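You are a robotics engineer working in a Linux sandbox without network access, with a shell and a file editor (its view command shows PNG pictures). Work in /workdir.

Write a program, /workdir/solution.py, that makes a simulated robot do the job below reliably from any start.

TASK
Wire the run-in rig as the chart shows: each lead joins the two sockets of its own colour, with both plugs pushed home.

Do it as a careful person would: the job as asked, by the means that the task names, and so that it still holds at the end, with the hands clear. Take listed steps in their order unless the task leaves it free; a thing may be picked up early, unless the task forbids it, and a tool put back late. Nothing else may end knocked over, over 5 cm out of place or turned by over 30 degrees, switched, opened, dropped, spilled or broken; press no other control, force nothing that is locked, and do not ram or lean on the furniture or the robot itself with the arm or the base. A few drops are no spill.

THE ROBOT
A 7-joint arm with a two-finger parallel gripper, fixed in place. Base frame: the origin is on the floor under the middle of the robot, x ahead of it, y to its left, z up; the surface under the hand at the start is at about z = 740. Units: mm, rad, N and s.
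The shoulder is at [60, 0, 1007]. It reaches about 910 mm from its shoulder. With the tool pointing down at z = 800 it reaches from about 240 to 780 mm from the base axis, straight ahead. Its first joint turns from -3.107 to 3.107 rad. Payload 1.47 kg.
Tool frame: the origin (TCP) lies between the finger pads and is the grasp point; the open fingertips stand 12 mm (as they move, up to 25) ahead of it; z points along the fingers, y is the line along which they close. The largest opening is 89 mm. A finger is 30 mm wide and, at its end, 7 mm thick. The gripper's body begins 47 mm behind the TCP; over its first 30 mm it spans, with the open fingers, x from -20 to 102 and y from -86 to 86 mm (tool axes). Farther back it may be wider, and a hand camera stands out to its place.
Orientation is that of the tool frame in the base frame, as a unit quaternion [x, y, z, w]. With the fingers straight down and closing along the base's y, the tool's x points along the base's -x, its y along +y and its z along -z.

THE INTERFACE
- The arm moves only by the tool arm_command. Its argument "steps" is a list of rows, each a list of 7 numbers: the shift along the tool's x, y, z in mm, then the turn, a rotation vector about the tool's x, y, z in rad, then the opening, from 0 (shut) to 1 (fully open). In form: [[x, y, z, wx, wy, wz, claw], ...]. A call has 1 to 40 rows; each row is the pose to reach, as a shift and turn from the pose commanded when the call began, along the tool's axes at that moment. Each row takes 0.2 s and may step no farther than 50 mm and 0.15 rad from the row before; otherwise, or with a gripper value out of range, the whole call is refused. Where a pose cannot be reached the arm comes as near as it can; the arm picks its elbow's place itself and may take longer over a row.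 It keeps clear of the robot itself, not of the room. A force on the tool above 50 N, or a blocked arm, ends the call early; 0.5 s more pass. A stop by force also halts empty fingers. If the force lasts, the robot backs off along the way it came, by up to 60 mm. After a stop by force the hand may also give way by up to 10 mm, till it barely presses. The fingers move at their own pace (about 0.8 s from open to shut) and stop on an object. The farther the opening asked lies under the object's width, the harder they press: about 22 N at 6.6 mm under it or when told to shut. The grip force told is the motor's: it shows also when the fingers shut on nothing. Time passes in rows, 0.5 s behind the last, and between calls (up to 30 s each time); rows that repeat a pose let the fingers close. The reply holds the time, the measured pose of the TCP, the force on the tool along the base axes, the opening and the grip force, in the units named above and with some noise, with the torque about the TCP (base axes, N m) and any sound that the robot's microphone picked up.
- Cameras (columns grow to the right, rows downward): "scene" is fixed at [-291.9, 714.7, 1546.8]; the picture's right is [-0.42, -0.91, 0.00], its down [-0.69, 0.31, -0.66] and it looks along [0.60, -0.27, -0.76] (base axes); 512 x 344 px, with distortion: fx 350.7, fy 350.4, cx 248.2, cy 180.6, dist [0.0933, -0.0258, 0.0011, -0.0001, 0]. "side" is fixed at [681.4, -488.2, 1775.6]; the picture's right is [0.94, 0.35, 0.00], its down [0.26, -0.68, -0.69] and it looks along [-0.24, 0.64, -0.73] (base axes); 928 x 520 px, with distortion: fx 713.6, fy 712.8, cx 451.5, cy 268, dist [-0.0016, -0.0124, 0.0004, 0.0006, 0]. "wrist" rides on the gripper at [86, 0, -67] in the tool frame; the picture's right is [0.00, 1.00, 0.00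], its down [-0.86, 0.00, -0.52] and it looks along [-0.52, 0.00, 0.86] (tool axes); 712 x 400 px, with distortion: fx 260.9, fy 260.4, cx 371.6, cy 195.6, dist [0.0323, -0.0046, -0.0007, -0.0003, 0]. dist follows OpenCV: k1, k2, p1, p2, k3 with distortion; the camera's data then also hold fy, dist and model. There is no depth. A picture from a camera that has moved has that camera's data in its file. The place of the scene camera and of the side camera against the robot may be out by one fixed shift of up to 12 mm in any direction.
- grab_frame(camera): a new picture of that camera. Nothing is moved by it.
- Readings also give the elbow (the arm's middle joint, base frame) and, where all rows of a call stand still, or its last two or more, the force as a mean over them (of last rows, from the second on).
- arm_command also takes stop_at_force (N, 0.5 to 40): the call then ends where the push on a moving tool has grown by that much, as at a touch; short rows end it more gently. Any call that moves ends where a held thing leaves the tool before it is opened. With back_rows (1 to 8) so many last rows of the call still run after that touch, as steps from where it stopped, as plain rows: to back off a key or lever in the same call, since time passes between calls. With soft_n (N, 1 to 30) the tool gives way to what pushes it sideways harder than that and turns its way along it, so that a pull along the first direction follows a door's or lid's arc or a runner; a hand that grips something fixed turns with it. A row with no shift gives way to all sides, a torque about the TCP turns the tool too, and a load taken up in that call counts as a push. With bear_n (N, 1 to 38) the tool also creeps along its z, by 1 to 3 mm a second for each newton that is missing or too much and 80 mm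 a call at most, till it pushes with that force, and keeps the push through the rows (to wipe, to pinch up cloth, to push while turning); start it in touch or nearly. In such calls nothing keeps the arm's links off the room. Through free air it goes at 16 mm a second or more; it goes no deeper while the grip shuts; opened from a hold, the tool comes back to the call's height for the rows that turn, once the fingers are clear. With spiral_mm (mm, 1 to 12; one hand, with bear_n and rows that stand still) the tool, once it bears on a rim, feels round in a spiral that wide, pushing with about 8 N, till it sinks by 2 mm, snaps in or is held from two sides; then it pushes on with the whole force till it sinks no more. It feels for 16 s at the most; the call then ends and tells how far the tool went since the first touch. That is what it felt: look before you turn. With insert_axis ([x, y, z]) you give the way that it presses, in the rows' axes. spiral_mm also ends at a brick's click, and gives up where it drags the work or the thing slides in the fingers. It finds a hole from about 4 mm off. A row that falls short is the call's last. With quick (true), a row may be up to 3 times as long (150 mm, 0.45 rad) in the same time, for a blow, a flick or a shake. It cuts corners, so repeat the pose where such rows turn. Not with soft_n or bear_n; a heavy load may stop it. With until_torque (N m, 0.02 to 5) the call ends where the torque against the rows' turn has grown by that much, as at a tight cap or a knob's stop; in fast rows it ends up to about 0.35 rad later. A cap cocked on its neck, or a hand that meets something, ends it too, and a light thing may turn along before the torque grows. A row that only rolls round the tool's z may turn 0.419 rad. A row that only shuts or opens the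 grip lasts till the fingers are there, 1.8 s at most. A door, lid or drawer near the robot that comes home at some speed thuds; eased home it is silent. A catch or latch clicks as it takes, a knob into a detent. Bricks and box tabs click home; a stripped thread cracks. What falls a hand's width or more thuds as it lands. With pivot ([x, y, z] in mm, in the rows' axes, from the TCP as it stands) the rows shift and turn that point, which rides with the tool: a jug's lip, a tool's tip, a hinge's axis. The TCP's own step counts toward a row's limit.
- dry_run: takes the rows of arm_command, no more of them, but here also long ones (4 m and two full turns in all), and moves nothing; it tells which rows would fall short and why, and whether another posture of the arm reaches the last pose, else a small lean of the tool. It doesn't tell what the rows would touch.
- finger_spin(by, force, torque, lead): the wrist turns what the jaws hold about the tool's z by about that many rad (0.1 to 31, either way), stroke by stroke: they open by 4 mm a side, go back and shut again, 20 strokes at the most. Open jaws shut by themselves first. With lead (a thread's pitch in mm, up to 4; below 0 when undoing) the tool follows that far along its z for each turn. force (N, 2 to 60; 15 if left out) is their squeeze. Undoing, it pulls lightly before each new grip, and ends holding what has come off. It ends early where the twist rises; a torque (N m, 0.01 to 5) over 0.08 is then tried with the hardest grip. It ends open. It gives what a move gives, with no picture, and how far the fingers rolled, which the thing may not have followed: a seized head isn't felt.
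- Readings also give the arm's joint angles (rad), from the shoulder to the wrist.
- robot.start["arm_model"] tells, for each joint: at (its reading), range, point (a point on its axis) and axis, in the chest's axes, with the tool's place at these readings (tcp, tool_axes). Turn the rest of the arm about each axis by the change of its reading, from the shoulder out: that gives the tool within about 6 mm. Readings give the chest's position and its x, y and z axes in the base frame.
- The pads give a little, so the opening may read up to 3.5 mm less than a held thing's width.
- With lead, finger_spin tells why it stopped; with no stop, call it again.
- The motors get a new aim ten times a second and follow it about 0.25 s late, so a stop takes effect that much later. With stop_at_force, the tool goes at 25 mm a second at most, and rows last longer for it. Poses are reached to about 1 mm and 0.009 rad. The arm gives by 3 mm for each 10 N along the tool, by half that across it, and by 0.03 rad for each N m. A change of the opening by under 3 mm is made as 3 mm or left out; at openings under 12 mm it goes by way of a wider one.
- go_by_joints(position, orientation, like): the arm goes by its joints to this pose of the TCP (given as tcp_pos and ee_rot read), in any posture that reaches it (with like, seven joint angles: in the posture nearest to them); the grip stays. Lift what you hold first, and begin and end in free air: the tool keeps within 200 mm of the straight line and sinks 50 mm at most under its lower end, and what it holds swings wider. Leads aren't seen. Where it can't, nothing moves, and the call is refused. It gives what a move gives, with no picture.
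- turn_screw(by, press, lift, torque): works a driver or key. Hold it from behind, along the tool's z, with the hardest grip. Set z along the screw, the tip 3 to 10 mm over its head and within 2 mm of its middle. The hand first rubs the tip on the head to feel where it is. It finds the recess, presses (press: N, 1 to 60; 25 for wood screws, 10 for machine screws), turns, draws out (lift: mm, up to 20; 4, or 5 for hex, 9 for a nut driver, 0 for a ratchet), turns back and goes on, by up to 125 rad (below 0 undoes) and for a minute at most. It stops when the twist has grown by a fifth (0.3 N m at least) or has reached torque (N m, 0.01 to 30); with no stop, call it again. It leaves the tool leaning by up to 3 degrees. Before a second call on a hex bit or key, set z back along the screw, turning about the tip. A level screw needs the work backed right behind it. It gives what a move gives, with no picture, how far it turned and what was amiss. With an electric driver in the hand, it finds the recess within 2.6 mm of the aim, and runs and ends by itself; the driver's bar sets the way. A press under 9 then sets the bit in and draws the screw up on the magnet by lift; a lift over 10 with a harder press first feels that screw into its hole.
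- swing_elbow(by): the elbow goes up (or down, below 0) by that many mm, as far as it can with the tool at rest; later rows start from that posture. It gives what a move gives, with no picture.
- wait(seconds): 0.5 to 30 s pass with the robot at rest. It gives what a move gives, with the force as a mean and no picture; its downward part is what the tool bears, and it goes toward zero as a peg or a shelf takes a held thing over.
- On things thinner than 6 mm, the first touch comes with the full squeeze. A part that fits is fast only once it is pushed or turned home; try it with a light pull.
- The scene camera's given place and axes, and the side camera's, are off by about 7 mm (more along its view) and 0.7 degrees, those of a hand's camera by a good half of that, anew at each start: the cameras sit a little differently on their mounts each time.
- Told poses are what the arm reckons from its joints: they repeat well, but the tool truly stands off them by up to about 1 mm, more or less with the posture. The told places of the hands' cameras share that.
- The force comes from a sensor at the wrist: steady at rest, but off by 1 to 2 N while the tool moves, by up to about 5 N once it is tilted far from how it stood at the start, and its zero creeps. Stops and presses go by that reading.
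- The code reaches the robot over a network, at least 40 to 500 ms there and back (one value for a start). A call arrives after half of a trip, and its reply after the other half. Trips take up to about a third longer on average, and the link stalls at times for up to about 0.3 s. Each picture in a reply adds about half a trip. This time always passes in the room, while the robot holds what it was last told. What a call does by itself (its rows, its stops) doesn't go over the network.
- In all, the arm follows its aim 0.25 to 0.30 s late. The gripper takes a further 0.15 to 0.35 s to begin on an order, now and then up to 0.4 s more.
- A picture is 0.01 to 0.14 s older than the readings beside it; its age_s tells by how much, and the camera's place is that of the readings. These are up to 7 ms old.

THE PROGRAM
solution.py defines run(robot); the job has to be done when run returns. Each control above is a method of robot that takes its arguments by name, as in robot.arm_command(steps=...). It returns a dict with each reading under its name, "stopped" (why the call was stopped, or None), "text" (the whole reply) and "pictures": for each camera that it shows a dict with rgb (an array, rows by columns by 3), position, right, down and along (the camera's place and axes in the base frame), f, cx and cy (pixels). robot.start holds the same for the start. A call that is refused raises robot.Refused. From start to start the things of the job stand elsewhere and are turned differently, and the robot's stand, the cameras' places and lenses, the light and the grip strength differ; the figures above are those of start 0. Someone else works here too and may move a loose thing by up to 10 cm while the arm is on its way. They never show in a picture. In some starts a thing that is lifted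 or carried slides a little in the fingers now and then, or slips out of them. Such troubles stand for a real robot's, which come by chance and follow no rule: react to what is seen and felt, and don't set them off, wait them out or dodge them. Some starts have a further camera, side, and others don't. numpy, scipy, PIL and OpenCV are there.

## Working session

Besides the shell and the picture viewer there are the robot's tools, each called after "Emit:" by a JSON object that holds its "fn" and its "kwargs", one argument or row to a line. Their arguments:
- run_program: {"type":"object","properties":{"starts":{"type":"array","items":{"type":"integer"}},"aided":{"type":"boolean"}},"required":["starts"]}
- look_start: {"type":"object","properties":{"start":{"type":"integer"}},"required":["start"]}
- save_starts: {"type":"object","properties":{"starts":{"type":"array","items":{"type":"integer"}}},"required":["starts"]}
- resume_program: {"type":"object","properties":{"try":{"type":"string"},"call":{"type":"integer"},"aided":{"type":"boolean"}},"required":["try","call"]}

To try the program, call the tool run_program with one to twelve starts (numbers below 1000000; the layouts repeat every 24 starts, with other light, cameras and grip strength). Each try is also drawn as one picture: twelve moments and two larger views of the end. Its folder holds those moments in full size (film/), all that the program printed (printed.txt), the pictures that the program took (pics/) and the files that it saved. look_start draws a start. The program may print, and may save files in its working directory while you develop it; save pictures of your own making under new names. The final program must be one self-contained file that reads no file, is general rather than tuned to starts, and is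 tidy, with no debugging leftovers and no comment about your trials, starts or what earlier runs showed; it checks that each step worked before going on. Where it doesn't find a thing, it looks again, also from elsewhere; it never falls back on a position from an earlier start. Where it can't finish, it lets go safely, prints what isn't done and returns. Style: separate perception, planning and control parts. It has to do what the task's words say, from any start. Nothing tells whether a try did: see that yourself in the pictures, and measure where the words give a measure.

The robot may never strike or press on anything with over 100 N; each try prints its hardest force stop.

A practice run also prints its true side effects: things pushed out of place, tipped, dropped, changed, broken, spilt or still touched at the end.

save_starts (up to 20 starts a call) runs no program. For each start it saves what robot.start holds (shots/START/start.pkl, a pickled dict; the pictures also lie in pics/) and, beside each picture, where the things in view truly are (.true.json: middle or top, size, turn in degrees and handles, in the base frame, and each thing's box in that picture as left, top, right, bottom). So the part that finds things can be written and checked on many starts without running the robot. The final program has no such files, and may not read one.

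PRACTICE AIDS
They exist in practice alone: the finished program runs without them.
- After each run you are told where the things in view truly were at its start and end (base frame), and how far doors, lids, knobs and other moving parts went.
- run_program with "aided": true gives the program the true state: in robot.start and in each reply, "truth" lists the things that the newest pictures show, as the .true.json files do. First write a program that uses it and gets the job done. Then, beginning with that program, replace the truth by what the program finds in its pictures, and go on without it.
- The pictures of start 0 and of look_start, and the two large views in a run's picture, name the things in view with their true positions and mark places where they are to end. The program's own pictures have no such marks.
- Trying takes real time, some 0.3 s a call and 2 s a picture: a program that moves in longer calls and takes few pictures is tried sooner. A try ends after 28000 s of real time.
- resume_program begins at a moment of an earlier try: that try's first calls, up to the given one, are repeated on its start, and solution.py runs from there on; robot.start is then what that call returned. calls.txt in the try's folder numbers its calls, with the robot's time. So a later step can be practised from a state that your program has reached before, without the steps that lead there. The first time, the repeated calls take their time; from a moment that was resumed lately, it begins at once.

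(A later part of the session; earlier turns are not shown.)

View /workdir/tmp/m.png

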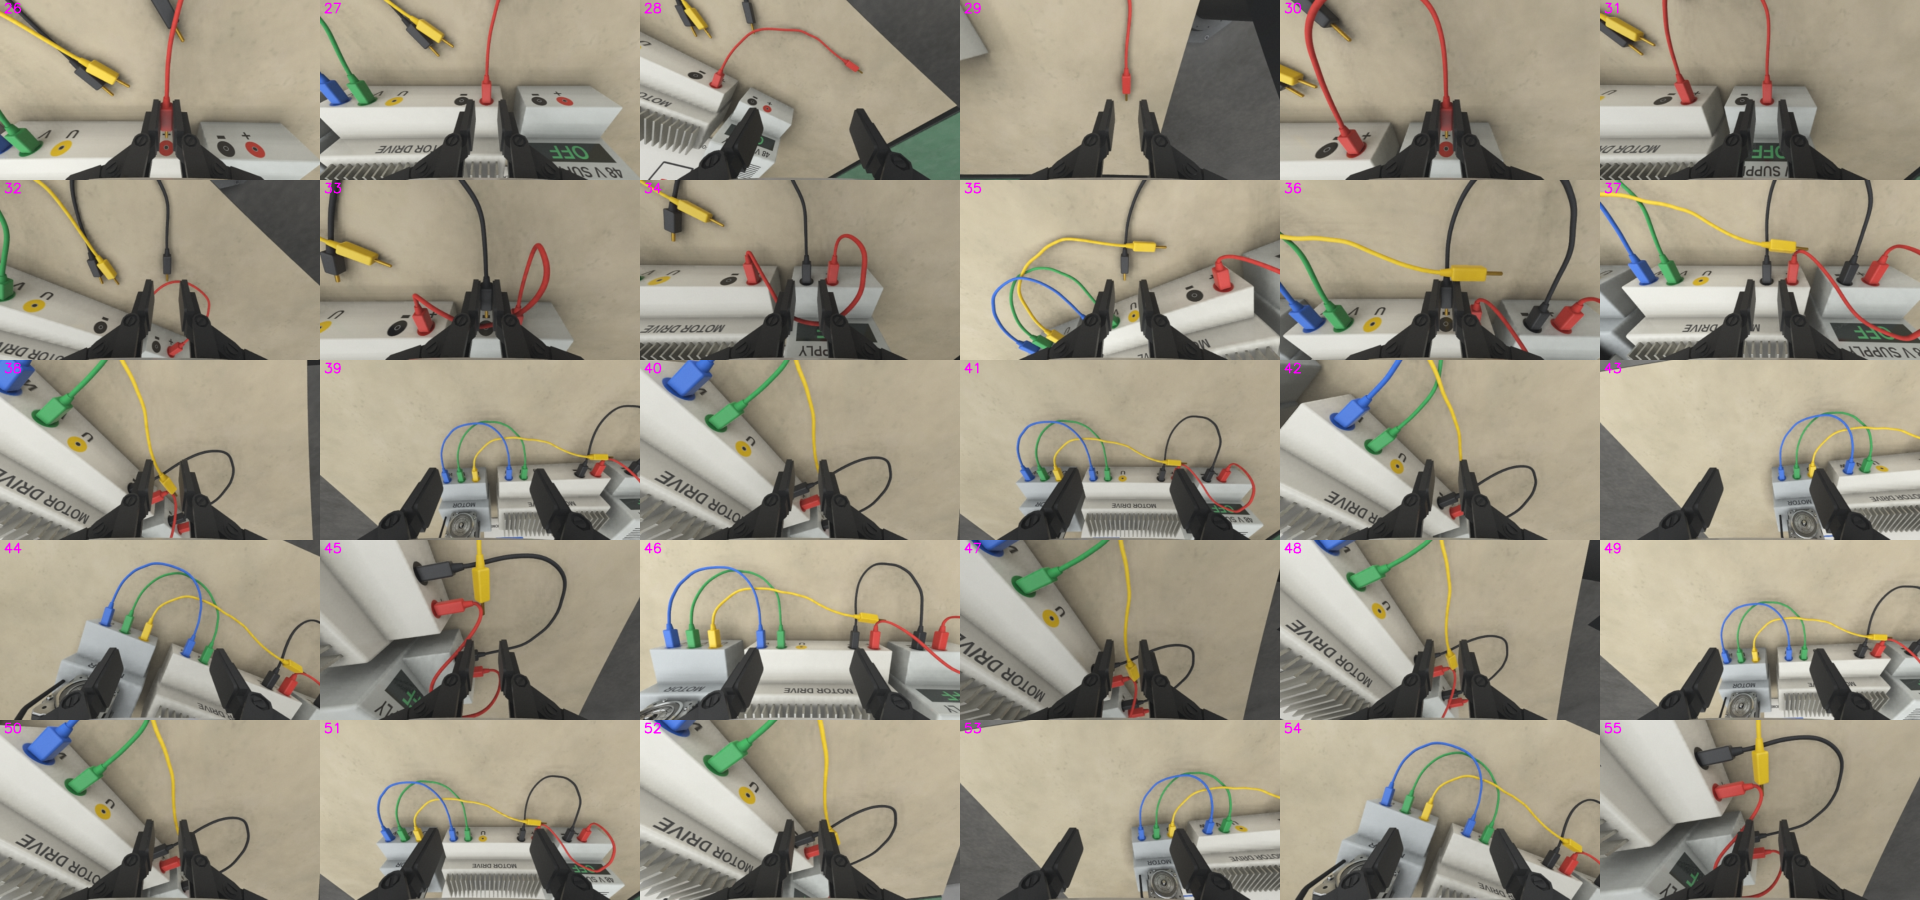

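Emit:
{"fn": "run_program", "kwargs": {
  "starts": [608,609,610,611,612,613,614,615]
}}

```text
start 608: the program ran to its end; ended at 848 s after 341 calls; force stops 0; side effects: none; picture: runs/046_start608/film.png
truly, at the start (base frame, mm): red lead middle [89.0, 590.0, 743.0]; red plug middle [126.0, 695.0, 746.0], turned -50.0 degrees; red plug middle [200.0, 606.0, 746.0], turned -50.0 degrees; black lead middle [211.0, 431.0, 743.0]; black plug middle [254.0, 535.0, 746.0], turned -53.0 degrees; black plug middle [323.0, 442.0, 746.0], turned -53.0 degrees; yellow lead middle [355.0, 291.0, 743.0]; yellow plug middle [354.0, 402.0, 746.0], turned -28.0 degrees; yellow plug middle [456.0, 346.0, 746.0], turned -33.0 degrees; green lead middle [383.0, 275.0, 744.0]; green plug middle [400.0, 385.0, 746.0], turned -39.0 degrees; green plug middle [489.0, 311.0, 746.0], turned -41.0 degrees; blue lead middle [564.0, 173.0, 743.0]; blue plug middle [552.0, 284.0, 746.0], turned -25.0 degrees; blue plug middle [657.0, 235.0, 746.0], turned -25.0 degrees
truly, at the end (base frame, mm): red lead middle [290.0, 507.0, 772.0]; red plug middle [316.0, 614.0, 786.0], turned -45.0 degrees; red plug middle [398.0, 533.0, 786.0], turned -45.0 degrees; black lead middle [317.0, 481.0, 770.0]; black plug middle [343.0, 588.0, 786.0], turned -45.0 degrees; black plug middle [424.0, 506.0, 786.0], turned -45.0 degrees; yellow lead middle [486.0, 318.0, 770.0]; yellow plug middle [493.0, 437.0, 786.0], turned -45.0 degrees; yellow plug middle [605.0, 326.0, 786.0], turned -45.0 degrees; green lead middle [516.0, 288.0, 772.0]; green plug middle [520.0, 411.0, 786.0], turned -45.0 degrees; green plug middle [631.0, 299.0, 786.0], turned -45.0 degrees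; blue lead middle [539.0, 266.0, 768.0]; blue plug middle [546.0, 385.0, 786.0], turned -45.0 degrees; blue plug middle [657.0, 273.0, 786.0], turned -45.0 degrees
All ten plugs are home.

start 609: the program ran to its end; ended at 763 s after 338 calls; force stops 0; side effects: none; picture: runs/046_start609/film.png
truly, at the start (base frame, mm): red lead middle [104.0, 576.0, 743.0]; red plug middle [65.0, 681.0, 746.0], turned -10.0 degrees; red plug middle [179.0, 660.0, 746.0], turned -10.0 degrees; black lead middle [231.0, 391.0, 743.0]; black plug middle [247.0, 502.0, 746.0], turned -40.0 degrees; black plug middle [337.0, 428.0, 746.0], turned -40.0 degrees; yellow lead middle [411.0, 266.0, 743.0]; yellow plug middle [414.0, 373.0, 746.0], turned -28.0 degrees; yellow plug middle [516.0, 318.0, 746.0], turned -28.0 degrees; green lead middle [342.0, 202.0, 743.0]; green plug middle [368.0, 311.0, 746.0], turned -45.0 degrees; green plug middle [450.0, 229.0, 746.0], turned -45.0 degrees; blue lead middle [622.0, 139.0, 743.0]; blue plug middle [619.0, 250.0, 746.0], turned -29.0 degrees; blue plug middle [720.0, 194.0, 746.0], turned -29.0 degrees
truly, at the end (base frame, mm): red lead middle [220.0, 507.0, 771.0]; red plug middle [246.0, 614.0, 786.0], turned -45.0 degrees; red plug middle [327.0, 533.0, 786.0], turned -45.0 degrees; black lead middle [247.0, 481.0, 769.0]; black plug middle [272.0, 588.0, 786.0], turned -45.0 degrees; black plug middle [353.0, 506.0, 786.0], turned -45.0 degrees; yellow lead middle [410.0, 322.0, 771.0]; yellow plug middle [423.0, 437.0, 786.0], turned -45.0 degrees; yellow plug middle [534.0, 325.0, 786.0], turned -45.0 degrees; green lead middle [441.0, 300.0, 777.0]; green plug middle [449.0, 411.0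, 786.0], turned 57.0 degrees; green plug middle [561.0, 299.0, 786.0], turned -45.0 degrees; blue lead middle [471.0, 271.0, 773.0]; blue plug middle [587.0, 273.0, 786.0], turned -45.0 degrees; blue plug middle [475.0, 385.0, 786.0], turned -45.0 degrees
All ten plugs are home.

start 610: the program ran to its end; ended at 753 s after 279 calls; force stops 0; side effects: none; picture: runs/046_start610/film.png
truly, at the start (base frame, mm): red lead middle [153.0, 635.0, 743.0]; red plug middle [198.0, 737.0, 746.0], turned -55.0 degrees; red plug middle [265.0, 642.0, 746.0], turned -55.0 degrees; black lead middle [210.0, 417.0, 743.0]; black plug middle [278.0, 506.0, 746.0], turned -69.0 degrees; black plug middle [320.0, 398.0, 746.0], turned -69.0 degrees; yellow lead middle [388.0, 303.0, 743.0]; yellow plug middle [424.0, 408.0, 746.0], turned -50.0 degrees; yellow plug middle [499.0, 319.0, 746.0], turned -50.0 degrees; green lead middle [419.0, 226.0, 744.0]; green plug middle [457.0, 331.0, 746.0], turned -50.0 degrees; green plug middle [530.0, 241.0, 746.0], turned -51.0 degrees; blue lead middle [525.0, 144.0, 743.0]; blue plug middle [608.0, 218.0, 746.0], turned -79.0 degrees; blue plug middle [630.0, 104.0, 746.0], turned -79.0 degrees
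truly, at the end (base frame, mm): red lead middle [290.0, 436.0, 772.0]; red plug middle [317.0, 543.0, 786.0], turned -45.0 degrees; red plug middle [398.0, 462.0, 786.0], turned -45.0 degrees; black lead middle [317.0, 410.0, 770.0]; black plug middle [343.0, 517.0, 786.0], turned -45.0 degrees; black plug middle [424.0, 436.0, 786.0], turned -45.0 degrees; yellow lead middle [486.0, 248.0, 767.0]; yellow plug middle [493.0, 366.0, 786.0], turned -45.0 degrees; yellow plug middle [605.0, 255.0, 786.0], turned -45.0 degrees; green lead middle [515.0, 220.0, 767.0]; green plug middle [520.0, 340.0, 786.0], turned -45.0 degrees; green plug middle [631.0, 229.0, 786.0], turned -45.0 degrees; blue lead middle [537.0, 203.0, 780.0]; blue plug middle [657.0, 203.0, 786.0], turned -45.0 degrees; blue plug middle [546.0, 314.0, 786.0], turned -45.0 degrees
Trying again: a green plug is not where it was seen
All ten plugs are home.

start 611: the program ran to its end; ended at 739 s after 297 calls; force stops 0; side effects: none; picture: runs/046_start611/film.png
truly, at the start (base frame, mm): red lead middle [230.0, 392.0, 743.0]; red plug middle [260.0, 500.0, 746.0], turned -47.0 degrees; red plug middle [339.0, 415.0, 746.0], turned -47.0 degrees; black lead middle [262.0, 223.0, 743.0]; black plug middle [293.0, 331.0, 746.0], turned -47.0 degrees; black plug middle [372.0, 246.0, 746.0], turned -47.0 degrees; yellow lead middle [478.0, 110.0, 744.0]; yellow plug middle [444.0, 209.0, 746.0], turned -17.0 degrees; yellow plug middle [563.0, 195.0, 746.0], turned -18.0 degrees; green lead middle [483.0, 121.0, 743.0]; green plug middle [528.0, 232.0, 746.0], turned -47.0 degrees; green plug middle [586.0, 130.0, 746.0], turned -50.0 degrees; blue lead middle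 [568.0, -50.0, 743.0]; blue plug middle [588.0, 60.0, 746.0], turned -41.0 degrees; blue plug middle [675.0, -16.0, 746.0], turned -41.0 degrees
truly, at the end (base frame, mm): red lead middle [291.0, 366.0, 774.0]; red plug middle [316.0, 472.0, 786.0], turned -45.0 degrees; red plug middle [398.0, 391.0, 786.0], turned -45.0 degrees; black lead middle [314.0, 356.0, 771.0]; black plug middle [424.0, 365.0, 786.0], turned -45.0 degrees; black plug middle [343.0, 446.0, 786.0], turned -45.0 degrees; yellow lead middle [485.0, 176.0, 771.0]; yellow plug middle [493.0, 296.0, 786.0], turned -45.0 degrees; yellow plug middle [605.0, 184.0, 786.0], turned -45.0 degrees; green lead middle [512.0, 151.0, 769.0]; green plug middle [520.0, 270.0, 786.0], turned -45.0 degrees; green plug middle [631.0, 158.0, 786.0], turned -45.0 degrees; blue lead middle [538.0, 124.0, 773.0]; blue plug middle [546.0, 243.0, 786.0], turned -45.0 degrees; blue plug middle [658.0, 132.0, 786.0], turned -45.0 degrees
All ten plugs are home.

start 612: the program ran to its end; ended at 1850 s after 761 calls; force stops 0; side effects: none; picture: runs/046_start612/film.png
truly, at the start (base frame, mm): red lead middle [174.0, 376.0, 743.0]; red plug middle [179.0, 487.0, 746.0], turned -34.0 degrees; red plug middle [276.0, 423.0, 746.0], turned -34.0 degrees; black lead middle [237.0, 329.0, 744.0]; black plug middle [217.0, 439.0, 746.0], turned -21.0 degrees; black plug middle [326.0, 397.0, 746.0], turned -21.0 degrees; yellow lead middle [358.0, 323.0, 743.0]; yellow plug middle [434.0, 403.0, 746.0], turned -74.0 degrees; yellow plug middle [467.0, 291.0, 746.0], turned -75.0 degrees; green lead middle [391.0, 215.0, 744.0]; green plug middle [424.0, 322.0, 747.0], turned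 -47.0 degrees; green plug middle [501.0, 237.0, 746.0], turned -48.0 degrees; blue lead middle [714.0, 14.0, 743.0]; blue plug middle [687.0, 123.0, 746.0], turned -17.0 degrees; blue plug middle [798.0, 89.0, 746.0], turned -17.0 degrees
truly, at the end (base frame, mm): red lead middle [295.0, 443.0, 761.0]; red plug middle [316.0, 543.0, 786.0], turned -105.0 degrees; red plug middle [398.0, 462.0, 786.0], turned 135.0 degrees; black lead middle [325.0, 409.0, 765.0]; black plug middle [343.0, 517.0, 786.0], turned -45.0 degrees; black plug middle [424.0, 436.0, 786.0], turned -45.0 degrees; yellow lead middle [485.0, 248.0, 770.0]; yellow plug middle [493.0, 366.0, 786.0], turned -45.0 degrees; yellow plug middle [605.0, 255.0, 786.0], turned -45.0 degrees; green lead middle [516.0, 217.0, 771.0]; green plug middle [520.0, 340.0, 786.0], turned -45.0 degrees; green plug middle [631.0, 229.0, 786.0], turned -45.0 degrees; blue lead middle [538.0, 196.0, 771.0]; blue plug middle [546.0, 314.0, 786.0], turned -45.0 degrees; blue plug middle [657.0, 202.0, 786.0], turned -45.0 degrees
Trying again: a red plug is not where it was seen
Trying again: a red plug is not where it was seen
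Trying again: a red plug is not where it was seen
Trying again: a red plug is not where it was seen
Trying again: missed a red plug
Trying again: missed a red plug
Trying again: a red plug is not where it was seen
Trying again: a red plug is not where it was seen
Trying again: a red plug is not where it was seen
All ten plugs are home.

start 613: the program ran to its end; ended at 915 s after 370 calls; force stops 0; side effects: none; picture: runs/046_start613/film.png
truly, at the start (base frame, mm): red lead middle [92.0, 448.0, 743.0]; red plug middle [98.0, 560.0, 746.0], turned -35.0 degrees; red plug middle [194.0, 494.0, 746.0], turned -35.0 degrees; black lead middle [196.0, 315.0, 742.0]; black plug middle [188.0, 427.0, 746.0], turned -27.0 degrees; black plug middle [291.0, 373.0, 747.0], turned -27.0 degrees; yellow lead middle [244.0, 443.0, 744.0]; yellow plug middle [259.0, 557.0, 746.0], turned -42.0 degrees; yellow plug middle [345.0, 479.0, 746.0], turned -42.0 degrees; green lead middle [313.0, 365.0, 743.0]; green plug middle [386.0, 450.0, 746.0], turned -72.0 degrees; green plug middle [422.0, 339.0, 746.0], turned -72.0 degrees; blue lead middle [543.0, 115.0, 743.0]; blue plug middle [568.0, 223.0, 746.0], turned -44.0 degrees; blue plug middle [652.0, 143.0, 746.0], turned -44.0 degrees
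truly, at the end (base frame, mm): red lead middle [221.0, 508.0, 767.0]; red plug middle [246.0, 614.0, 786.0], turned -45.0 degrees; red plug middle [327.0, 532.0, 786.0], turned -45.0 degrees; black lead middle [248.0, 481.0, 769.0]; black plug middle [272.0, 588.0, 786.0], turned -45.0 degrees; black plug middle [354.0, 506.0, 786.0], turned -45.0 degrees; yellow lead middle [422.0, 314.0, 766.0]; yellow plug middle [423.0, 437.0, 786.0], turned -45.0 degrees; yellow plug middle [535.0, 325.0, 786.0], turned -45.0 degrees; green lead middle [440.0, 294.0, 771.0]; green plug middle [449.0, 411.0, 786.0], turned -45.0 degrees; green plug middle [561.0, 299.0, 786.0], turned -45.0 degrees; blue lead middle [467.0, 265.0, 774.0]; blue plug middle [475.0, 385.0, 786.0], turned -45.0 degrees; blue plug middle [587.0, 273.0, 786.0], turned -45.0 degrees
All ten plugs are home.

start 614: the program ran to its end; ended at 725 s after 288 calls; force stops 0; side effects: none; picture: runs/046_start614/film.png
truly, at the start (base frame, mm): red lead middle [58.0, 583.0, 743.0]; red plug middle [102.0, 686.0, 746.0], turned -54.0 degrees; red plug middle [170.0, 592.0, 746.0], turned -54.0 degrees; black lead middle [254.0, 440.0, 743.0]; black plug middle [237.0, 550.0, 746.0], turned -23.0 degrees; black plug middle [344.0, 506.0, 746.0], turned -22.0 degrees; yellow lead middle [292.0, 313.0, 743.0]; yellow plug middle [339.0, 414.0, 746.0], turned -56.0 degrees; yellow plug middle [404.0, 317.0, 746.0], turned -56.0 degrees; green lead middle [385.0, 163.0, 743.0]; green plug middle [420.0, 269.0, 746.0], turned -49.0 degrees; green plug middle [496.0, 182.0, 746.0], turned -49.0 degrees; blue lead middle [669.0, 79.0, 743.0]; blue plug middle [643.0, 187.0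, 746.0], turned -18.0 degrees; blue plug middle [754.0, 152.0, 746.0], turned -18.0 degrees
truly, at the end (base frame, mm): red lead middle [295.0, 472.0, 776.0]; red plug middle [281.0, 578.0, 786.0], turned -45.0 degrees; red plug middle [362.0, 497.0, 786.0], turned 136.0 degrees; black lead middle [281.0, 445.0, 772.0]; black plug middle [307.0, 552.0, 786.0], turned -45.0 degrees; black plug middle [389.0, 471.0, 786.0], turned -45.0 degrees; yellow lead middle [448.0, 283.0, 777.0]; yellow plug middle [458.0, 402.0, 786.0], turned -45.0 degrees; yellow plug middle [570.0, 290.0, 786.0], turned -45.0 degrees; green lead middle [476.0, 256.0, 772.0]; green plug middle [484.0, 376.0, 786.0], turned -45.0 degrees; green plug middle [596.0, 264.0, 786.0], turned -45.0 degrees; blue lead middle [502.0, 230.0, 774.0]; blue plug middle [510.0, 349.0, 786.0], turned -45.0 degrees; blue plug middle [622.0, 238.0, 786.0], turned -45.0 degrees
All ten plugs are home.

start 615: the program ran to its end; ended at 665 s after 273 calls; force stops 0; side effects: none; picture: runs/046_start615/film.png
truly, at the start (base frame, mm): red lead middle [69.0, 660.0, 743.0]; red plug middle [119.0, 760.0, 746.0], turned -58.0 degrees; red plug middle [181.0, 662.0, 746.0], turned -58.0 degrees; black lead middle [151.0, 491.0, 743.0]; black plug middle [223.0, 576.0, 746.0], turned -71.0 degrees; black plug middle [260.0, 466.0, 746.0], turned -71.0 degrees; yellow lead middle [257.0, 366.0, 743.0]; yellow plug middle [330.0, 451.0, 746.0], turned -72.0 degrees; yellow plug middle [366.0, 341.0, 746.0], turned -72.0 degrees; green lead middle [398.0, 217.0, 743.0]; green plug middle [422.0, 326.0, 746.0], turned -44.0 degrees; green plug middle [506.0, 246.0, 746.0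], turned -44.0 degrees; blue lead middle [619.0, 71.0, 743.0]; blue plug middle [580.0, 176.0, 746.0], turned -11.0 degrees; blue plug middle [694.0, 155.0, 746.0], turned -10.0 degrees
truly, at the end (base frame, mm): red lead middle [220.0, 506.0, 773.0]; red plug middle [246.0, 614.0, 786.0], turned -45.0 degrees; red plug middle [327.0, 533.0, 786.0], turned -45.0 degrees; black lead middle [246.0, 481.0, 771.0]; black plug middle [272.0, 588.0, 786.0], turned -45.0 degrees; black plug middle [353.0, 506.0, 786.0], turned -45.0 degrees; yellow lead middle [414.0, 317.0, 775.0]; yellow plug middle [423.0, 437.0, 786.0], turned -45.0 degrees; yellow plug middle [534.0, 325.0, 786.0], turned -45.0 degrees; green lead middle [441.0, 291.0, 772.0]; green plug middle [449.0, 411.0, 786.0], turned -45.0 degrees; green plug middle [561.0, 299.0, 786.0], turned -45.0 degrees; blue lead middle [467.0, 265.0, 774.0]; blue plug middle [475.0, 385.0, 786.0], turned -45.0 degrees; blue plug middle [587.0, 273.0, 786.0], turned -45.0 degrees
All ten plugs are home.
```

```bash
cd /workdir && cmp solution.py tmp/solution_final_046.py && echo same && wc -l solution.py && ls runs | tail -12
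```

```text
same
1845 solution.py
041_start606
041_start607
045_start1026
045_start602
046_start608
046_start609
046_start610
046_start611
046_start612
046_start613
046_start614
046_start615
```

Emit:
{"fn": "run_program", "kwargs": {
  "starts": [616,617,618,619,620,621,622,623],
  "aided": false
}}

```text
start 616: the program ran to its end; ended at 1444 s after 601 calls; force stops 0; side effects: none; picture: runs/047_start616/film.png
truly, at the start (base frame, mm): red lead middle [218.0, 281.0, 742.0]; red plug middle [235.0, 392.0, 746.0], turned -41.0 degrees; red plug middle [325.0, 315.0, 747.0], turned -38.0 degrees; black lead middle [341.0, 263.0, 745.0]; black plug middle [412.0, 328.0, 746.0], turned -74.0 degrees; black plug middle [443.0, 217.0, 746.0], turned -74.0 degrees; yellow lead middle [532.0, 135.0, 743.0]; yellow plug middle [536.0, 247.0, 746.0], turned -33.0 degrees; yellow plug middle [633.0, 183.0, 746.0], turned -33.0 degrees; green lead middle [563.0, 32.0, 743.0]; green plug middle [527.0, 138.0, 747.0], turned -13.0 degrees; green plug middle [640.0, 113.0, 746.0], turned -13.0 degrees; blue lead middle [688.0, -82.0, 743.0]; blue plug middle [679.0, 30.0, 746.0], turned -27.0 degrees; blue plug middle [783.0, -22.0, 746.0], turned -27.0 degrees
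truly, at the end (base frame, mm): red lead middle [361.0, 367.0, 767.0]; red plug middle [387.0, 472.0, 786.0], turned -45.0 degrees; red plug middle [469.0, 391.0, 786.0], turned -45.0 degrees; black lead middle [382.0, 366.0, 777.0]; black plug middle [413.0, 446.0, 786.0], turned -45.0 degrees; black plug middle [495.0, 365.0, 786.0], turned -45.0 degrees; yellow lead middle [556.0, 177.0, 770.0]; yellow plug middle [564.0, 296.0, 786.0], turned -45.0 degrees; yellow plug middle [676.0, 184.0, 786.0], turned -45.0 degrees; green lead middle [582.0, 150.0, 773.0]; green plug middle [590.0, 270.0, 786.0], turned -45.0 degrees; green plug middle [702.0, 158.0, 786.0], turned -45.0 degrees; blue lead middle [614.0, 168.0, 775.0]; blue plug middle [617.0, 243.0, 786.0], turned -45.0 degrees; blue plug middle [728.0, 132.0, 786.0], turned -46.0 degrees
Trying again: missed a blue plug
Trying again: no way to grip a black plug
Trying again: missed a black plug
Trying again: missed a black plug
Trying again: a black plug is not where it was seen
All ten plugs are home.

start 617: the program ran to its end; ended at 791 s after 299 calls; force stops 0; side effects: none; picture: runs/047_start617/film.png
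truly, at the start (base frame, mm): red lead middle [119.0, 657.0, 743.0]; red plug middle [187.0, 746.0, 746.0], turned -68.0 degrees; red plug middle [230.0, 638.0, 746.0], turned -68.0 degrees; black lead middle [201.0, 463.0, 743.0]; black plug middle [282.0, 540.0, 746.0], turned -78.0 degrees; black plug middle [307.0, 427.0, 746.0], turned -78.0 degrees; yellow lead middle [361.0, 378.0, 747.0]; yellow plug middle [366.0, 493.0, 746.0], turned -36.0 degrees; yellow plug middle [460.0, 424.0, 746.0], turned -36.0 degrees; green lead middle [312.0, 274.0, 743.0]; green plug middle [355.0, 377.0, 746.0], turned -54.0 degrees; green plug middle [424.0, 283.0, 746.0], turned -54.0 degrees; blue lead middle [499.0, 120.0, 743.0]; blue plug middle [532.0, 227.0, 746.0], turned -48.0 degrees; blue plug middle [610.0, 140.0, 746.0], turned -48.0 degrees
truly, at the end (base frame, mm): red lead middle [290.0, 507.0, 772.0]; red plug middle [316.0, 614.0, 786.0], turned -45.0 degrees; red plug middle [398.0, 533.0, 786.0], turned -45.0 degrees; black lead middle [317.0, 481.0, 770.0]; black plug middle [343.0, 588.0, 786.0], turned -45.0 degrees; black plug middle [424.0, 506.0, 786.0], turned -45.0 degrees; yellow lead middle [488.0, 314.0, 776.0]; yellow plug middle [493.0, 437.0, 786.0], turned -45.0 degrees; yellow plug middle [605.0, 326.0, 786.0], turned -45.0 degrees; green lead middle [511.0, 291.0, 775.0]; green plug middle [520.0, 411.0, 786.0], turned -45.0 degrees; green plug middle [631.0, 299.0, 786.0], turned -45.0 degrees; blue lead middle [538.0, 266.0, 771.0]; blue plug middle [546.0, 385.0, 786.0], turned -45.0 degrees; blue plug middle [657.0, 273.0, 786.0], turned -45.0 degrees
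All ten plugs are home.

start 618: the program ran to its end; ended at 806 s after 338 calls; force stops 0; side effects: none; picture: runs/047_start618/film.png
truly, at the start (base frame, mm): red lead middle [19.0, 475.0, 743.0]; red plug middle [44.0, 584.0, 746.0], turned -44.0 degrees; red plug middle [127.0, 504.0, 746.0], turned -44.0 degrees; black lead middle [104.0, 388.0, 744.0]; black plug middle [166.0, 481.0, 746.0], turned -65.0 degrees; black plug middle [216.0, 376.0, 747.0], turned -65.0 degrees; yellow lead middle [205.0, 357.0, 743.0]; yellow plug middle [270.0, 448.0, 746.0], turned -67.0 degrees; yellow plug middle [316.0, 341.0, 746.0], turned -67.0 degrees; green lead middle [332.0, 150.0, 743.0]; green plug middle [387.0, 248.0, 746.0], turned -61.0 degrees; green plug middle [444.0, 147.0, 746.0], turned -61.0 degrees; blue lead middle [483.0, 83.0, 743.0]; blue plug middle [563.0, 161.0, 746.0], turned -77.0 degrees; blue plug middle [589.0, 48.0, 746.0], turned -77.0 degrees
truly, at the end (base frame, mm): red lead middle [220.0, 435.0, 776.0]; red plug middle [246.0, 543.0, 786.0], turned -45.0 degrees; red plug middle [327.0, 462.0, 786.0], turned -45.0 degrees; black lead middle [301.0, 399.0, 779.0]; black plug middle [272.0, 517.0, 786.0], turned -44.0 degrees; black plug middle [353.0, 436.0, 786.0], turned -45.0 degrees; yellow lead middle [406.0, 282.0, 774.0]; yellow plug middle [422.0, 367.0, 786.0], turned -46.0 degrees; yellow plug middle [534.0, 255.0, 786.0], turned -46.0 degrees; green lead middle [442.0, 222.0, 766.0]; green plug middle [449.0, 340.0, 786.0], turned -45.0 degrees; green plug middle [561.0, 229.0, 786.0], turned -45.0 degrees; blue lead middle [467.0, 194.0, 772.0]; blue plug middle [475.0, 314.0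, 786.0], turned -45.0 degrees; blue plug middle [587.0, 202.0, 786.0], turned -45.0 degrees
Trying again: a black plug is not where it was seen
All ten plugs are home.

start 619: the program ran to its end; ended at 822 s after 337 calls; force stops 0; side effects: none; picture: runs/047_start619/film.png
truly, at the start (base frame, mm): red lead middle [243.0, 502.0, 743.0]; red plug middle [273.0, 610.0, 746.0], turned -47.0 degrees; red plug middle [352.0, 525.0, 746.0], turned -47.0 degrees; black lead middle [223.0, 418.0, 744.0]; black plug middle [277.0, 518.0, 747.0], turned -59.0 degrees; black plug middle [334.0, 416.0, 746.0], turned -60.0 degrees; yellow lead middle [382.0, 259.0, 744.0]; yellow plug middle [399.0, 370.0, 746.0], turned -40.0 degrees; yellow plug middle [489.0, 294.0, 747.0], turned -39.0 degrees; green lead middle [495.0, 238.0, 743.0]; green plug middle [475.0, 348.0, 746.0], turned -21.0 degrees; green plug middle [583.0, 307.0, 746.0], turned -21.0 degrees; blue lead middle [569.0, 112.0, 743.0]; blue plug middle [590.0, 221.0, 746.0], turned -42.0 degrees; blue plug middle [676.0, 143.0, 746.0], turned -42.0 degrees
truly, at the end (base frame, mm): red lead middle [326.0, 472.0, 770.0]; red plug middle [352.0, 578.0, 786.0], turned -45.0 degrees; red plug middle [433.0, 497.0, 786.0], turned -45.0 degrees; black lead middle [352.0, 445.0, 772.0]; black plug middle [378.0, 552.0, 786.0], turned -45.0 degrees; black plug middle [460.0, 471.0, 786.0], turned -45.0 degrees; yellow lead middle [540.0, 273.0, 769.0]; yellow plug middle [529.0, 402.0, 786.0], turned -45.0 degrees; yellow plug middle [641.0, 290.0, 786.0], turned -45.0 degrees; green lead middle [543.0, 265.0, 766.0]; green plug middle [555.0, 375.0, 786.0], turned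 -45.0 degrees; green plug middle [667.0, 264.0, 786.0], turned -45.0 degrees; blue lead middle [572.0, 241.0, 780.0]; blue plug middle [693.0, 238.0, 786.0], turned -45.0 degrees; blue plug middle [581.0, 349.0, 786.0], turned -45.0 degrees
All ten plugs are home.

start 620: the program ran to its end; ended at 742 s after 285 calls; force stops 0; side effects: none; picture: runs/047_start620/film.png
truly, at the start (base frame, mm): red lead middle [282.0, 340.0, 743.0]; red plug middle [301.0, 451.0, 746.0], turned -41.0 degrees; red plug middle [388.0, 374.0, 746.0], turned -41.0 degrees; black lead middle [433.0, 328.0, 743.0]; black plug middle [471.0, 434.0, 746.0], turned -51.0 degrees; black plug middle [543.0, 344.0, 746.0], turned -51.0 degrees; yellow lead middle [509.0, 196.0, 744.0]; yellow plug middle [564.0, 294.0, 746.0], turned -61.0 degrees; yellow plug middle [621.0, 192.0, 746.0], turned -61.0 degrees; green lead middle [576.0, 148.0, 743.0]; green plug middle [598.0, 258.0, 746.0], turned -42.0 degrees; green plug middle [683.0, 180.0, 746.0], turned -42.0 degrees; blue lead middle [735.0, 47.0, 743.0]; blue plug middle [727.0, 158.0, 746.0], turned -27.0 degrees; blue plug middle [831.0, 106.0, 746.0], turned -27.0 degrees
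truly, at the end (base frame, mm): red lead middle [406.0, 404.0, 775.0]; red plug middle [504.0, 427.0, 786.0], turned -45.0 degrees; red plug middle [423.0, 508.0, 786.0], turned -45.0 degrees; black lead middle [425.0, 371.0, 773.0]; black plug middle [449.0, 482.0, 786.0], turned -45.0 degrees; black plug middle [530.0, 400.0, 786.0], turned -45.0 degrees; yellow lead middle [592.0, 212.0, 771.0]; yellow plug middle [599.0, 331.0, 786.0], turned -45.0 degrees; yellow plug middle [711.0, 219.0, 786.0], turned -45.0 degrees; green lead middle [618.0, 186.0, 769.0]; green plug middle [626.0, 305.0, 786.0], turned -45.0 degrees; green plug middle [737.0, 193.0, 786.0], turned -45.0 degrees; blue lead middle [644.0, 159.0, 773.0]; blue plug middle [652.0, 279.0, 786.0], turned -45.0 degrees; blue plug middle [764.0, 167.0, 786.0], turned -45.0 degrees
All ten plugs are home.

start 621: the program ran to its end; ended at 1735 s after 686 calls; force stops 0; side effects: none; picture: runs/047_start621/film.png
truly, at the start (base frame, mm): red lead middle [255.0, 587.0, 743.0]; red plug middle [221.0, 694.0, 746.0], turned -14.0 degrees; red plug middle [334.0, 666.0, 746.0], turned -14.0 degrees; black lead middle [345.0, 276.0, 743.0]; black plug middle [386.0, 379.0, 747.0], turned -56.0 degrees; black plug middle [460.0, 284.0, 747.0], turned -56.0 degrees; yellow lead middle [407.0, 339.0, 743.0]; yellow plug middle [377.0, 446.0, 746.0], turned -14.0 degrees; yellow plug middle [489.0, 416.0, 746.0], turned -15.0 degrees; green lead middle [482.0, 256.0, 744.0]; green plug middle [516.0, 359.0, 747.0], turned -49.0 degrees; green plug middle [588.0, 284.0, 746.0], turned -44.0 degrees; blue lead middle [533.0, 127.0, 743.0]; blue plug middle [612.0, 206.0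, 746.0], turned -76.0 degrees; blue plug middle [640.0, 93.0, 746.0], turned -76.0 degrees
truly, at the end (base frame, mm): red lead middle [397.0, 437.0, 775.0]; red plug middle [387.0, 543.0, 786.0], turned -45.0 degrees; red plug middle [469.0, 462.0, 786.0], turned 108.0 degrees; black lead middle [389.0, 409.0, 770.0]; black plug middle [413.0, 517.0, 786.0], turned -45.0 degrees; black plug middle [495.0, 436.0, 786.0], turned -45.0 degrees; yellow lead middle [553.0, 262.0, 770.0]; yellow plug middle [564.0, 366.0, 786.0], turned -42.0 degrees; yellow plug middle [676.0, 255.0, 786.0], turned -45.0 degrees; green lead middle [594.0, 265.0, 783.0]; green plug middle [590.0, 340.0, 786.0], turned 135.0 degrees; green plug middle [702.0, 229.0, 786.0], turned -45.0 degrees; blue lead middle [612.0, 195.0, 764.0]; blue plug middle [616.0, 314.0, 786.0], turned -45.0 degrees; blue plug middle [728.0, 203.0, 786.0], turned -45.0 degrees
Trying again: a green plug is not where it was seen
Trying again: a green plug is not where it was seen
Trying again: missed a green plug
Trying again: missed a green plug
Trying again: a green plug is not where it was seen
Trying again: a green plug is not where it was seen
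Trying again: a green plug is not where it was seen
All ten plugs are home.

start 622: the program ran to its end; ended at 726 s after 303 calls; force stops 0; side effects: none; picture: runs/047_start622/film.png
truly, at the start (base frame, mm): red lead middle [106.0, 617.0, 743.0]; red plug middle [191.0, 690.0, 746.0], turned -81.0 degrees; red plug middle [210.0, 576.0, 746.0], turned -81.0 degrees; black lead middle [188.0, 446.0, 743.0]; black plug middle [263.0, 528.0, 746.0], turned -73.0 degrees; black plug middle [296.0, 417.0, 746.0], turned -73.0 degrees; yellow lead middle [353.0, 248.0, 743.0]; yellow plug middle [345.0, 360.0, 746.0], turned -27.0 degrees; yellow plug middle [448.0, 306.0, 746.0], turned -27.0 degrees; green lead middle [492.0, 186.0, 743.0]; green plug middle [512.0, 296.0, 746.0], turned -42.0 degrees; green plug middle [599.0, 219.0, 746.0], turned -42.0 degrees; blue lead middle [750.0, 62.0, 743.0]; blue plug middle [753.0, 173.0, 746.0], turned -33.0 degrees; blue plug middle [851.0, 110.0, 746.0], turned -33.0 degrees
truly, at the end (base frame, mm): red lead middle [290.0, 436.0, 772.0]; red plug middle [316.0, 543.0, 786.0], turned -45.0 degrees; red plug middle [398.0, 462.0, 786.0], turned -45.0 degrees; black lead middle [317.0, 410.0, 770.0]; black plug middle [343.0, 517.0, 786.0], turned -45.0 degrees; black plug middle [424.0, 436.0, 786.0], turned -45.0 degrees; yellow lead middle [485.0, 247.0, 771.0]; yellow plug middle [493.0, 366.0, 786.0], turned -45.0 degrees; yellow plug middle [605.0, 255.0, 786.0], turned -45.0 degrees; green lead middle [512.0, 222.0, 769.0]; green plug middle [520.0, 340.0, 786.0], turned -45.0 degrees; green plug middle [631.0, 229.0, 786.0], turned -45.0 degrees; blue lead middle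 [538.0, 194.0, 774.0]; blue plug middle [546.0, 314.0, 786.0], turned -45.0 degrees; blue plug middle [657.0, 203.0, 786.0], turned -45.0 degrees
All ten plugs are home.

start 623: the program ran to its end; ended at 1250 s after 543 calls; force stops 0; side effects: none; picture: runs/047_start623/film.png
truly, at the start (base frame, mm): red lead middle [121.0, 616.0, 743.0]; red plug middle [182.0, 710.0, 746.0], turned -64.0 degrees; red plug middle [233.0, 605.0, 746.0], turned -64.0 degrees; black lead middle [306.0, 265.0, 744.0]; black plug middle [294.0, 376.0, 746.0], turned -26.0 degrees; black plug middle [401.0, 326.0, 747.0], turned -27.0 degrees; yellow lead middle [393.0, 289.0, 743.0]; yellow plug middle [390.0, 401.0, 746.0], turned -29.0 degrees; yellow plug middle [490.0, 343.0, 746.0], turned -29.0 degrees; green lead middle [489.0, 175.0, 743.0]; green plug middle [519.0, 282.0, 746.0], turned -47.0 degrees; green plug middle [598.0, 198.0, 746.0], turned -47.0 degrees; blue lead middle [501.0, -23.0, 740.0]; blue plug middle [513.0, 88.0, 746.0], turned -38.0 degrees; blue plug middle [605.0, 17.0, 746.0], turned -38.0 degrees
truly, at the end (base frame, mm): red lead middle [290.0, 436.0, 772.0]; red plug middle [316.0, 543.0, 786.0], turned -45.0 degrees; red plug middle [398.0, 462.0, 786.0], turned -45.0 degrees; black lead middle [330.0, 403.0, 772.0]; black plug middle [343.0, 517.0, 786.0], turned -45.0 degrees; black plug middle [424.0, 436.0, 786.0], turned -45.0 degrees; yellow lead middle [483.0, 251.0, 769.0]; yellow plug middle [493.0, 367.0, 786.0], turned -45.0 degrees; yellow plug middle [605.0, 255.0, 786.0], turned -45.0 degrees; green lead middle [513.0, 222.0, 766.0]; green plug middle [520.0, 340.0, 786.0], turned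 -45.0 degrees; green plug middle [631.0, 229.0, 786.0], turned -45.0 degrees; blue lead middle [546.0, 190.0, 770.0]; blue plug middle [546.0, 314.0, 786.0], turned -45.0 degrees; blue plug middle [657.0, 202.0, 786.0], turned -45.0 degrees
Trying again: a black plug is not where it was seen
Trying again: a green plug is not where it was seen
Trying again: a black plug is not where it was seen
Trying again: a black plug is not where it was seen
Trying again: a black plug is not where it was seen
Trying again: a black plug is not where it was seen
Trying again: missed a black plug
Trying again: a black plug is not where it was seen
Trying again: a black plug is not where it was seen
All ten plugs are home.
```

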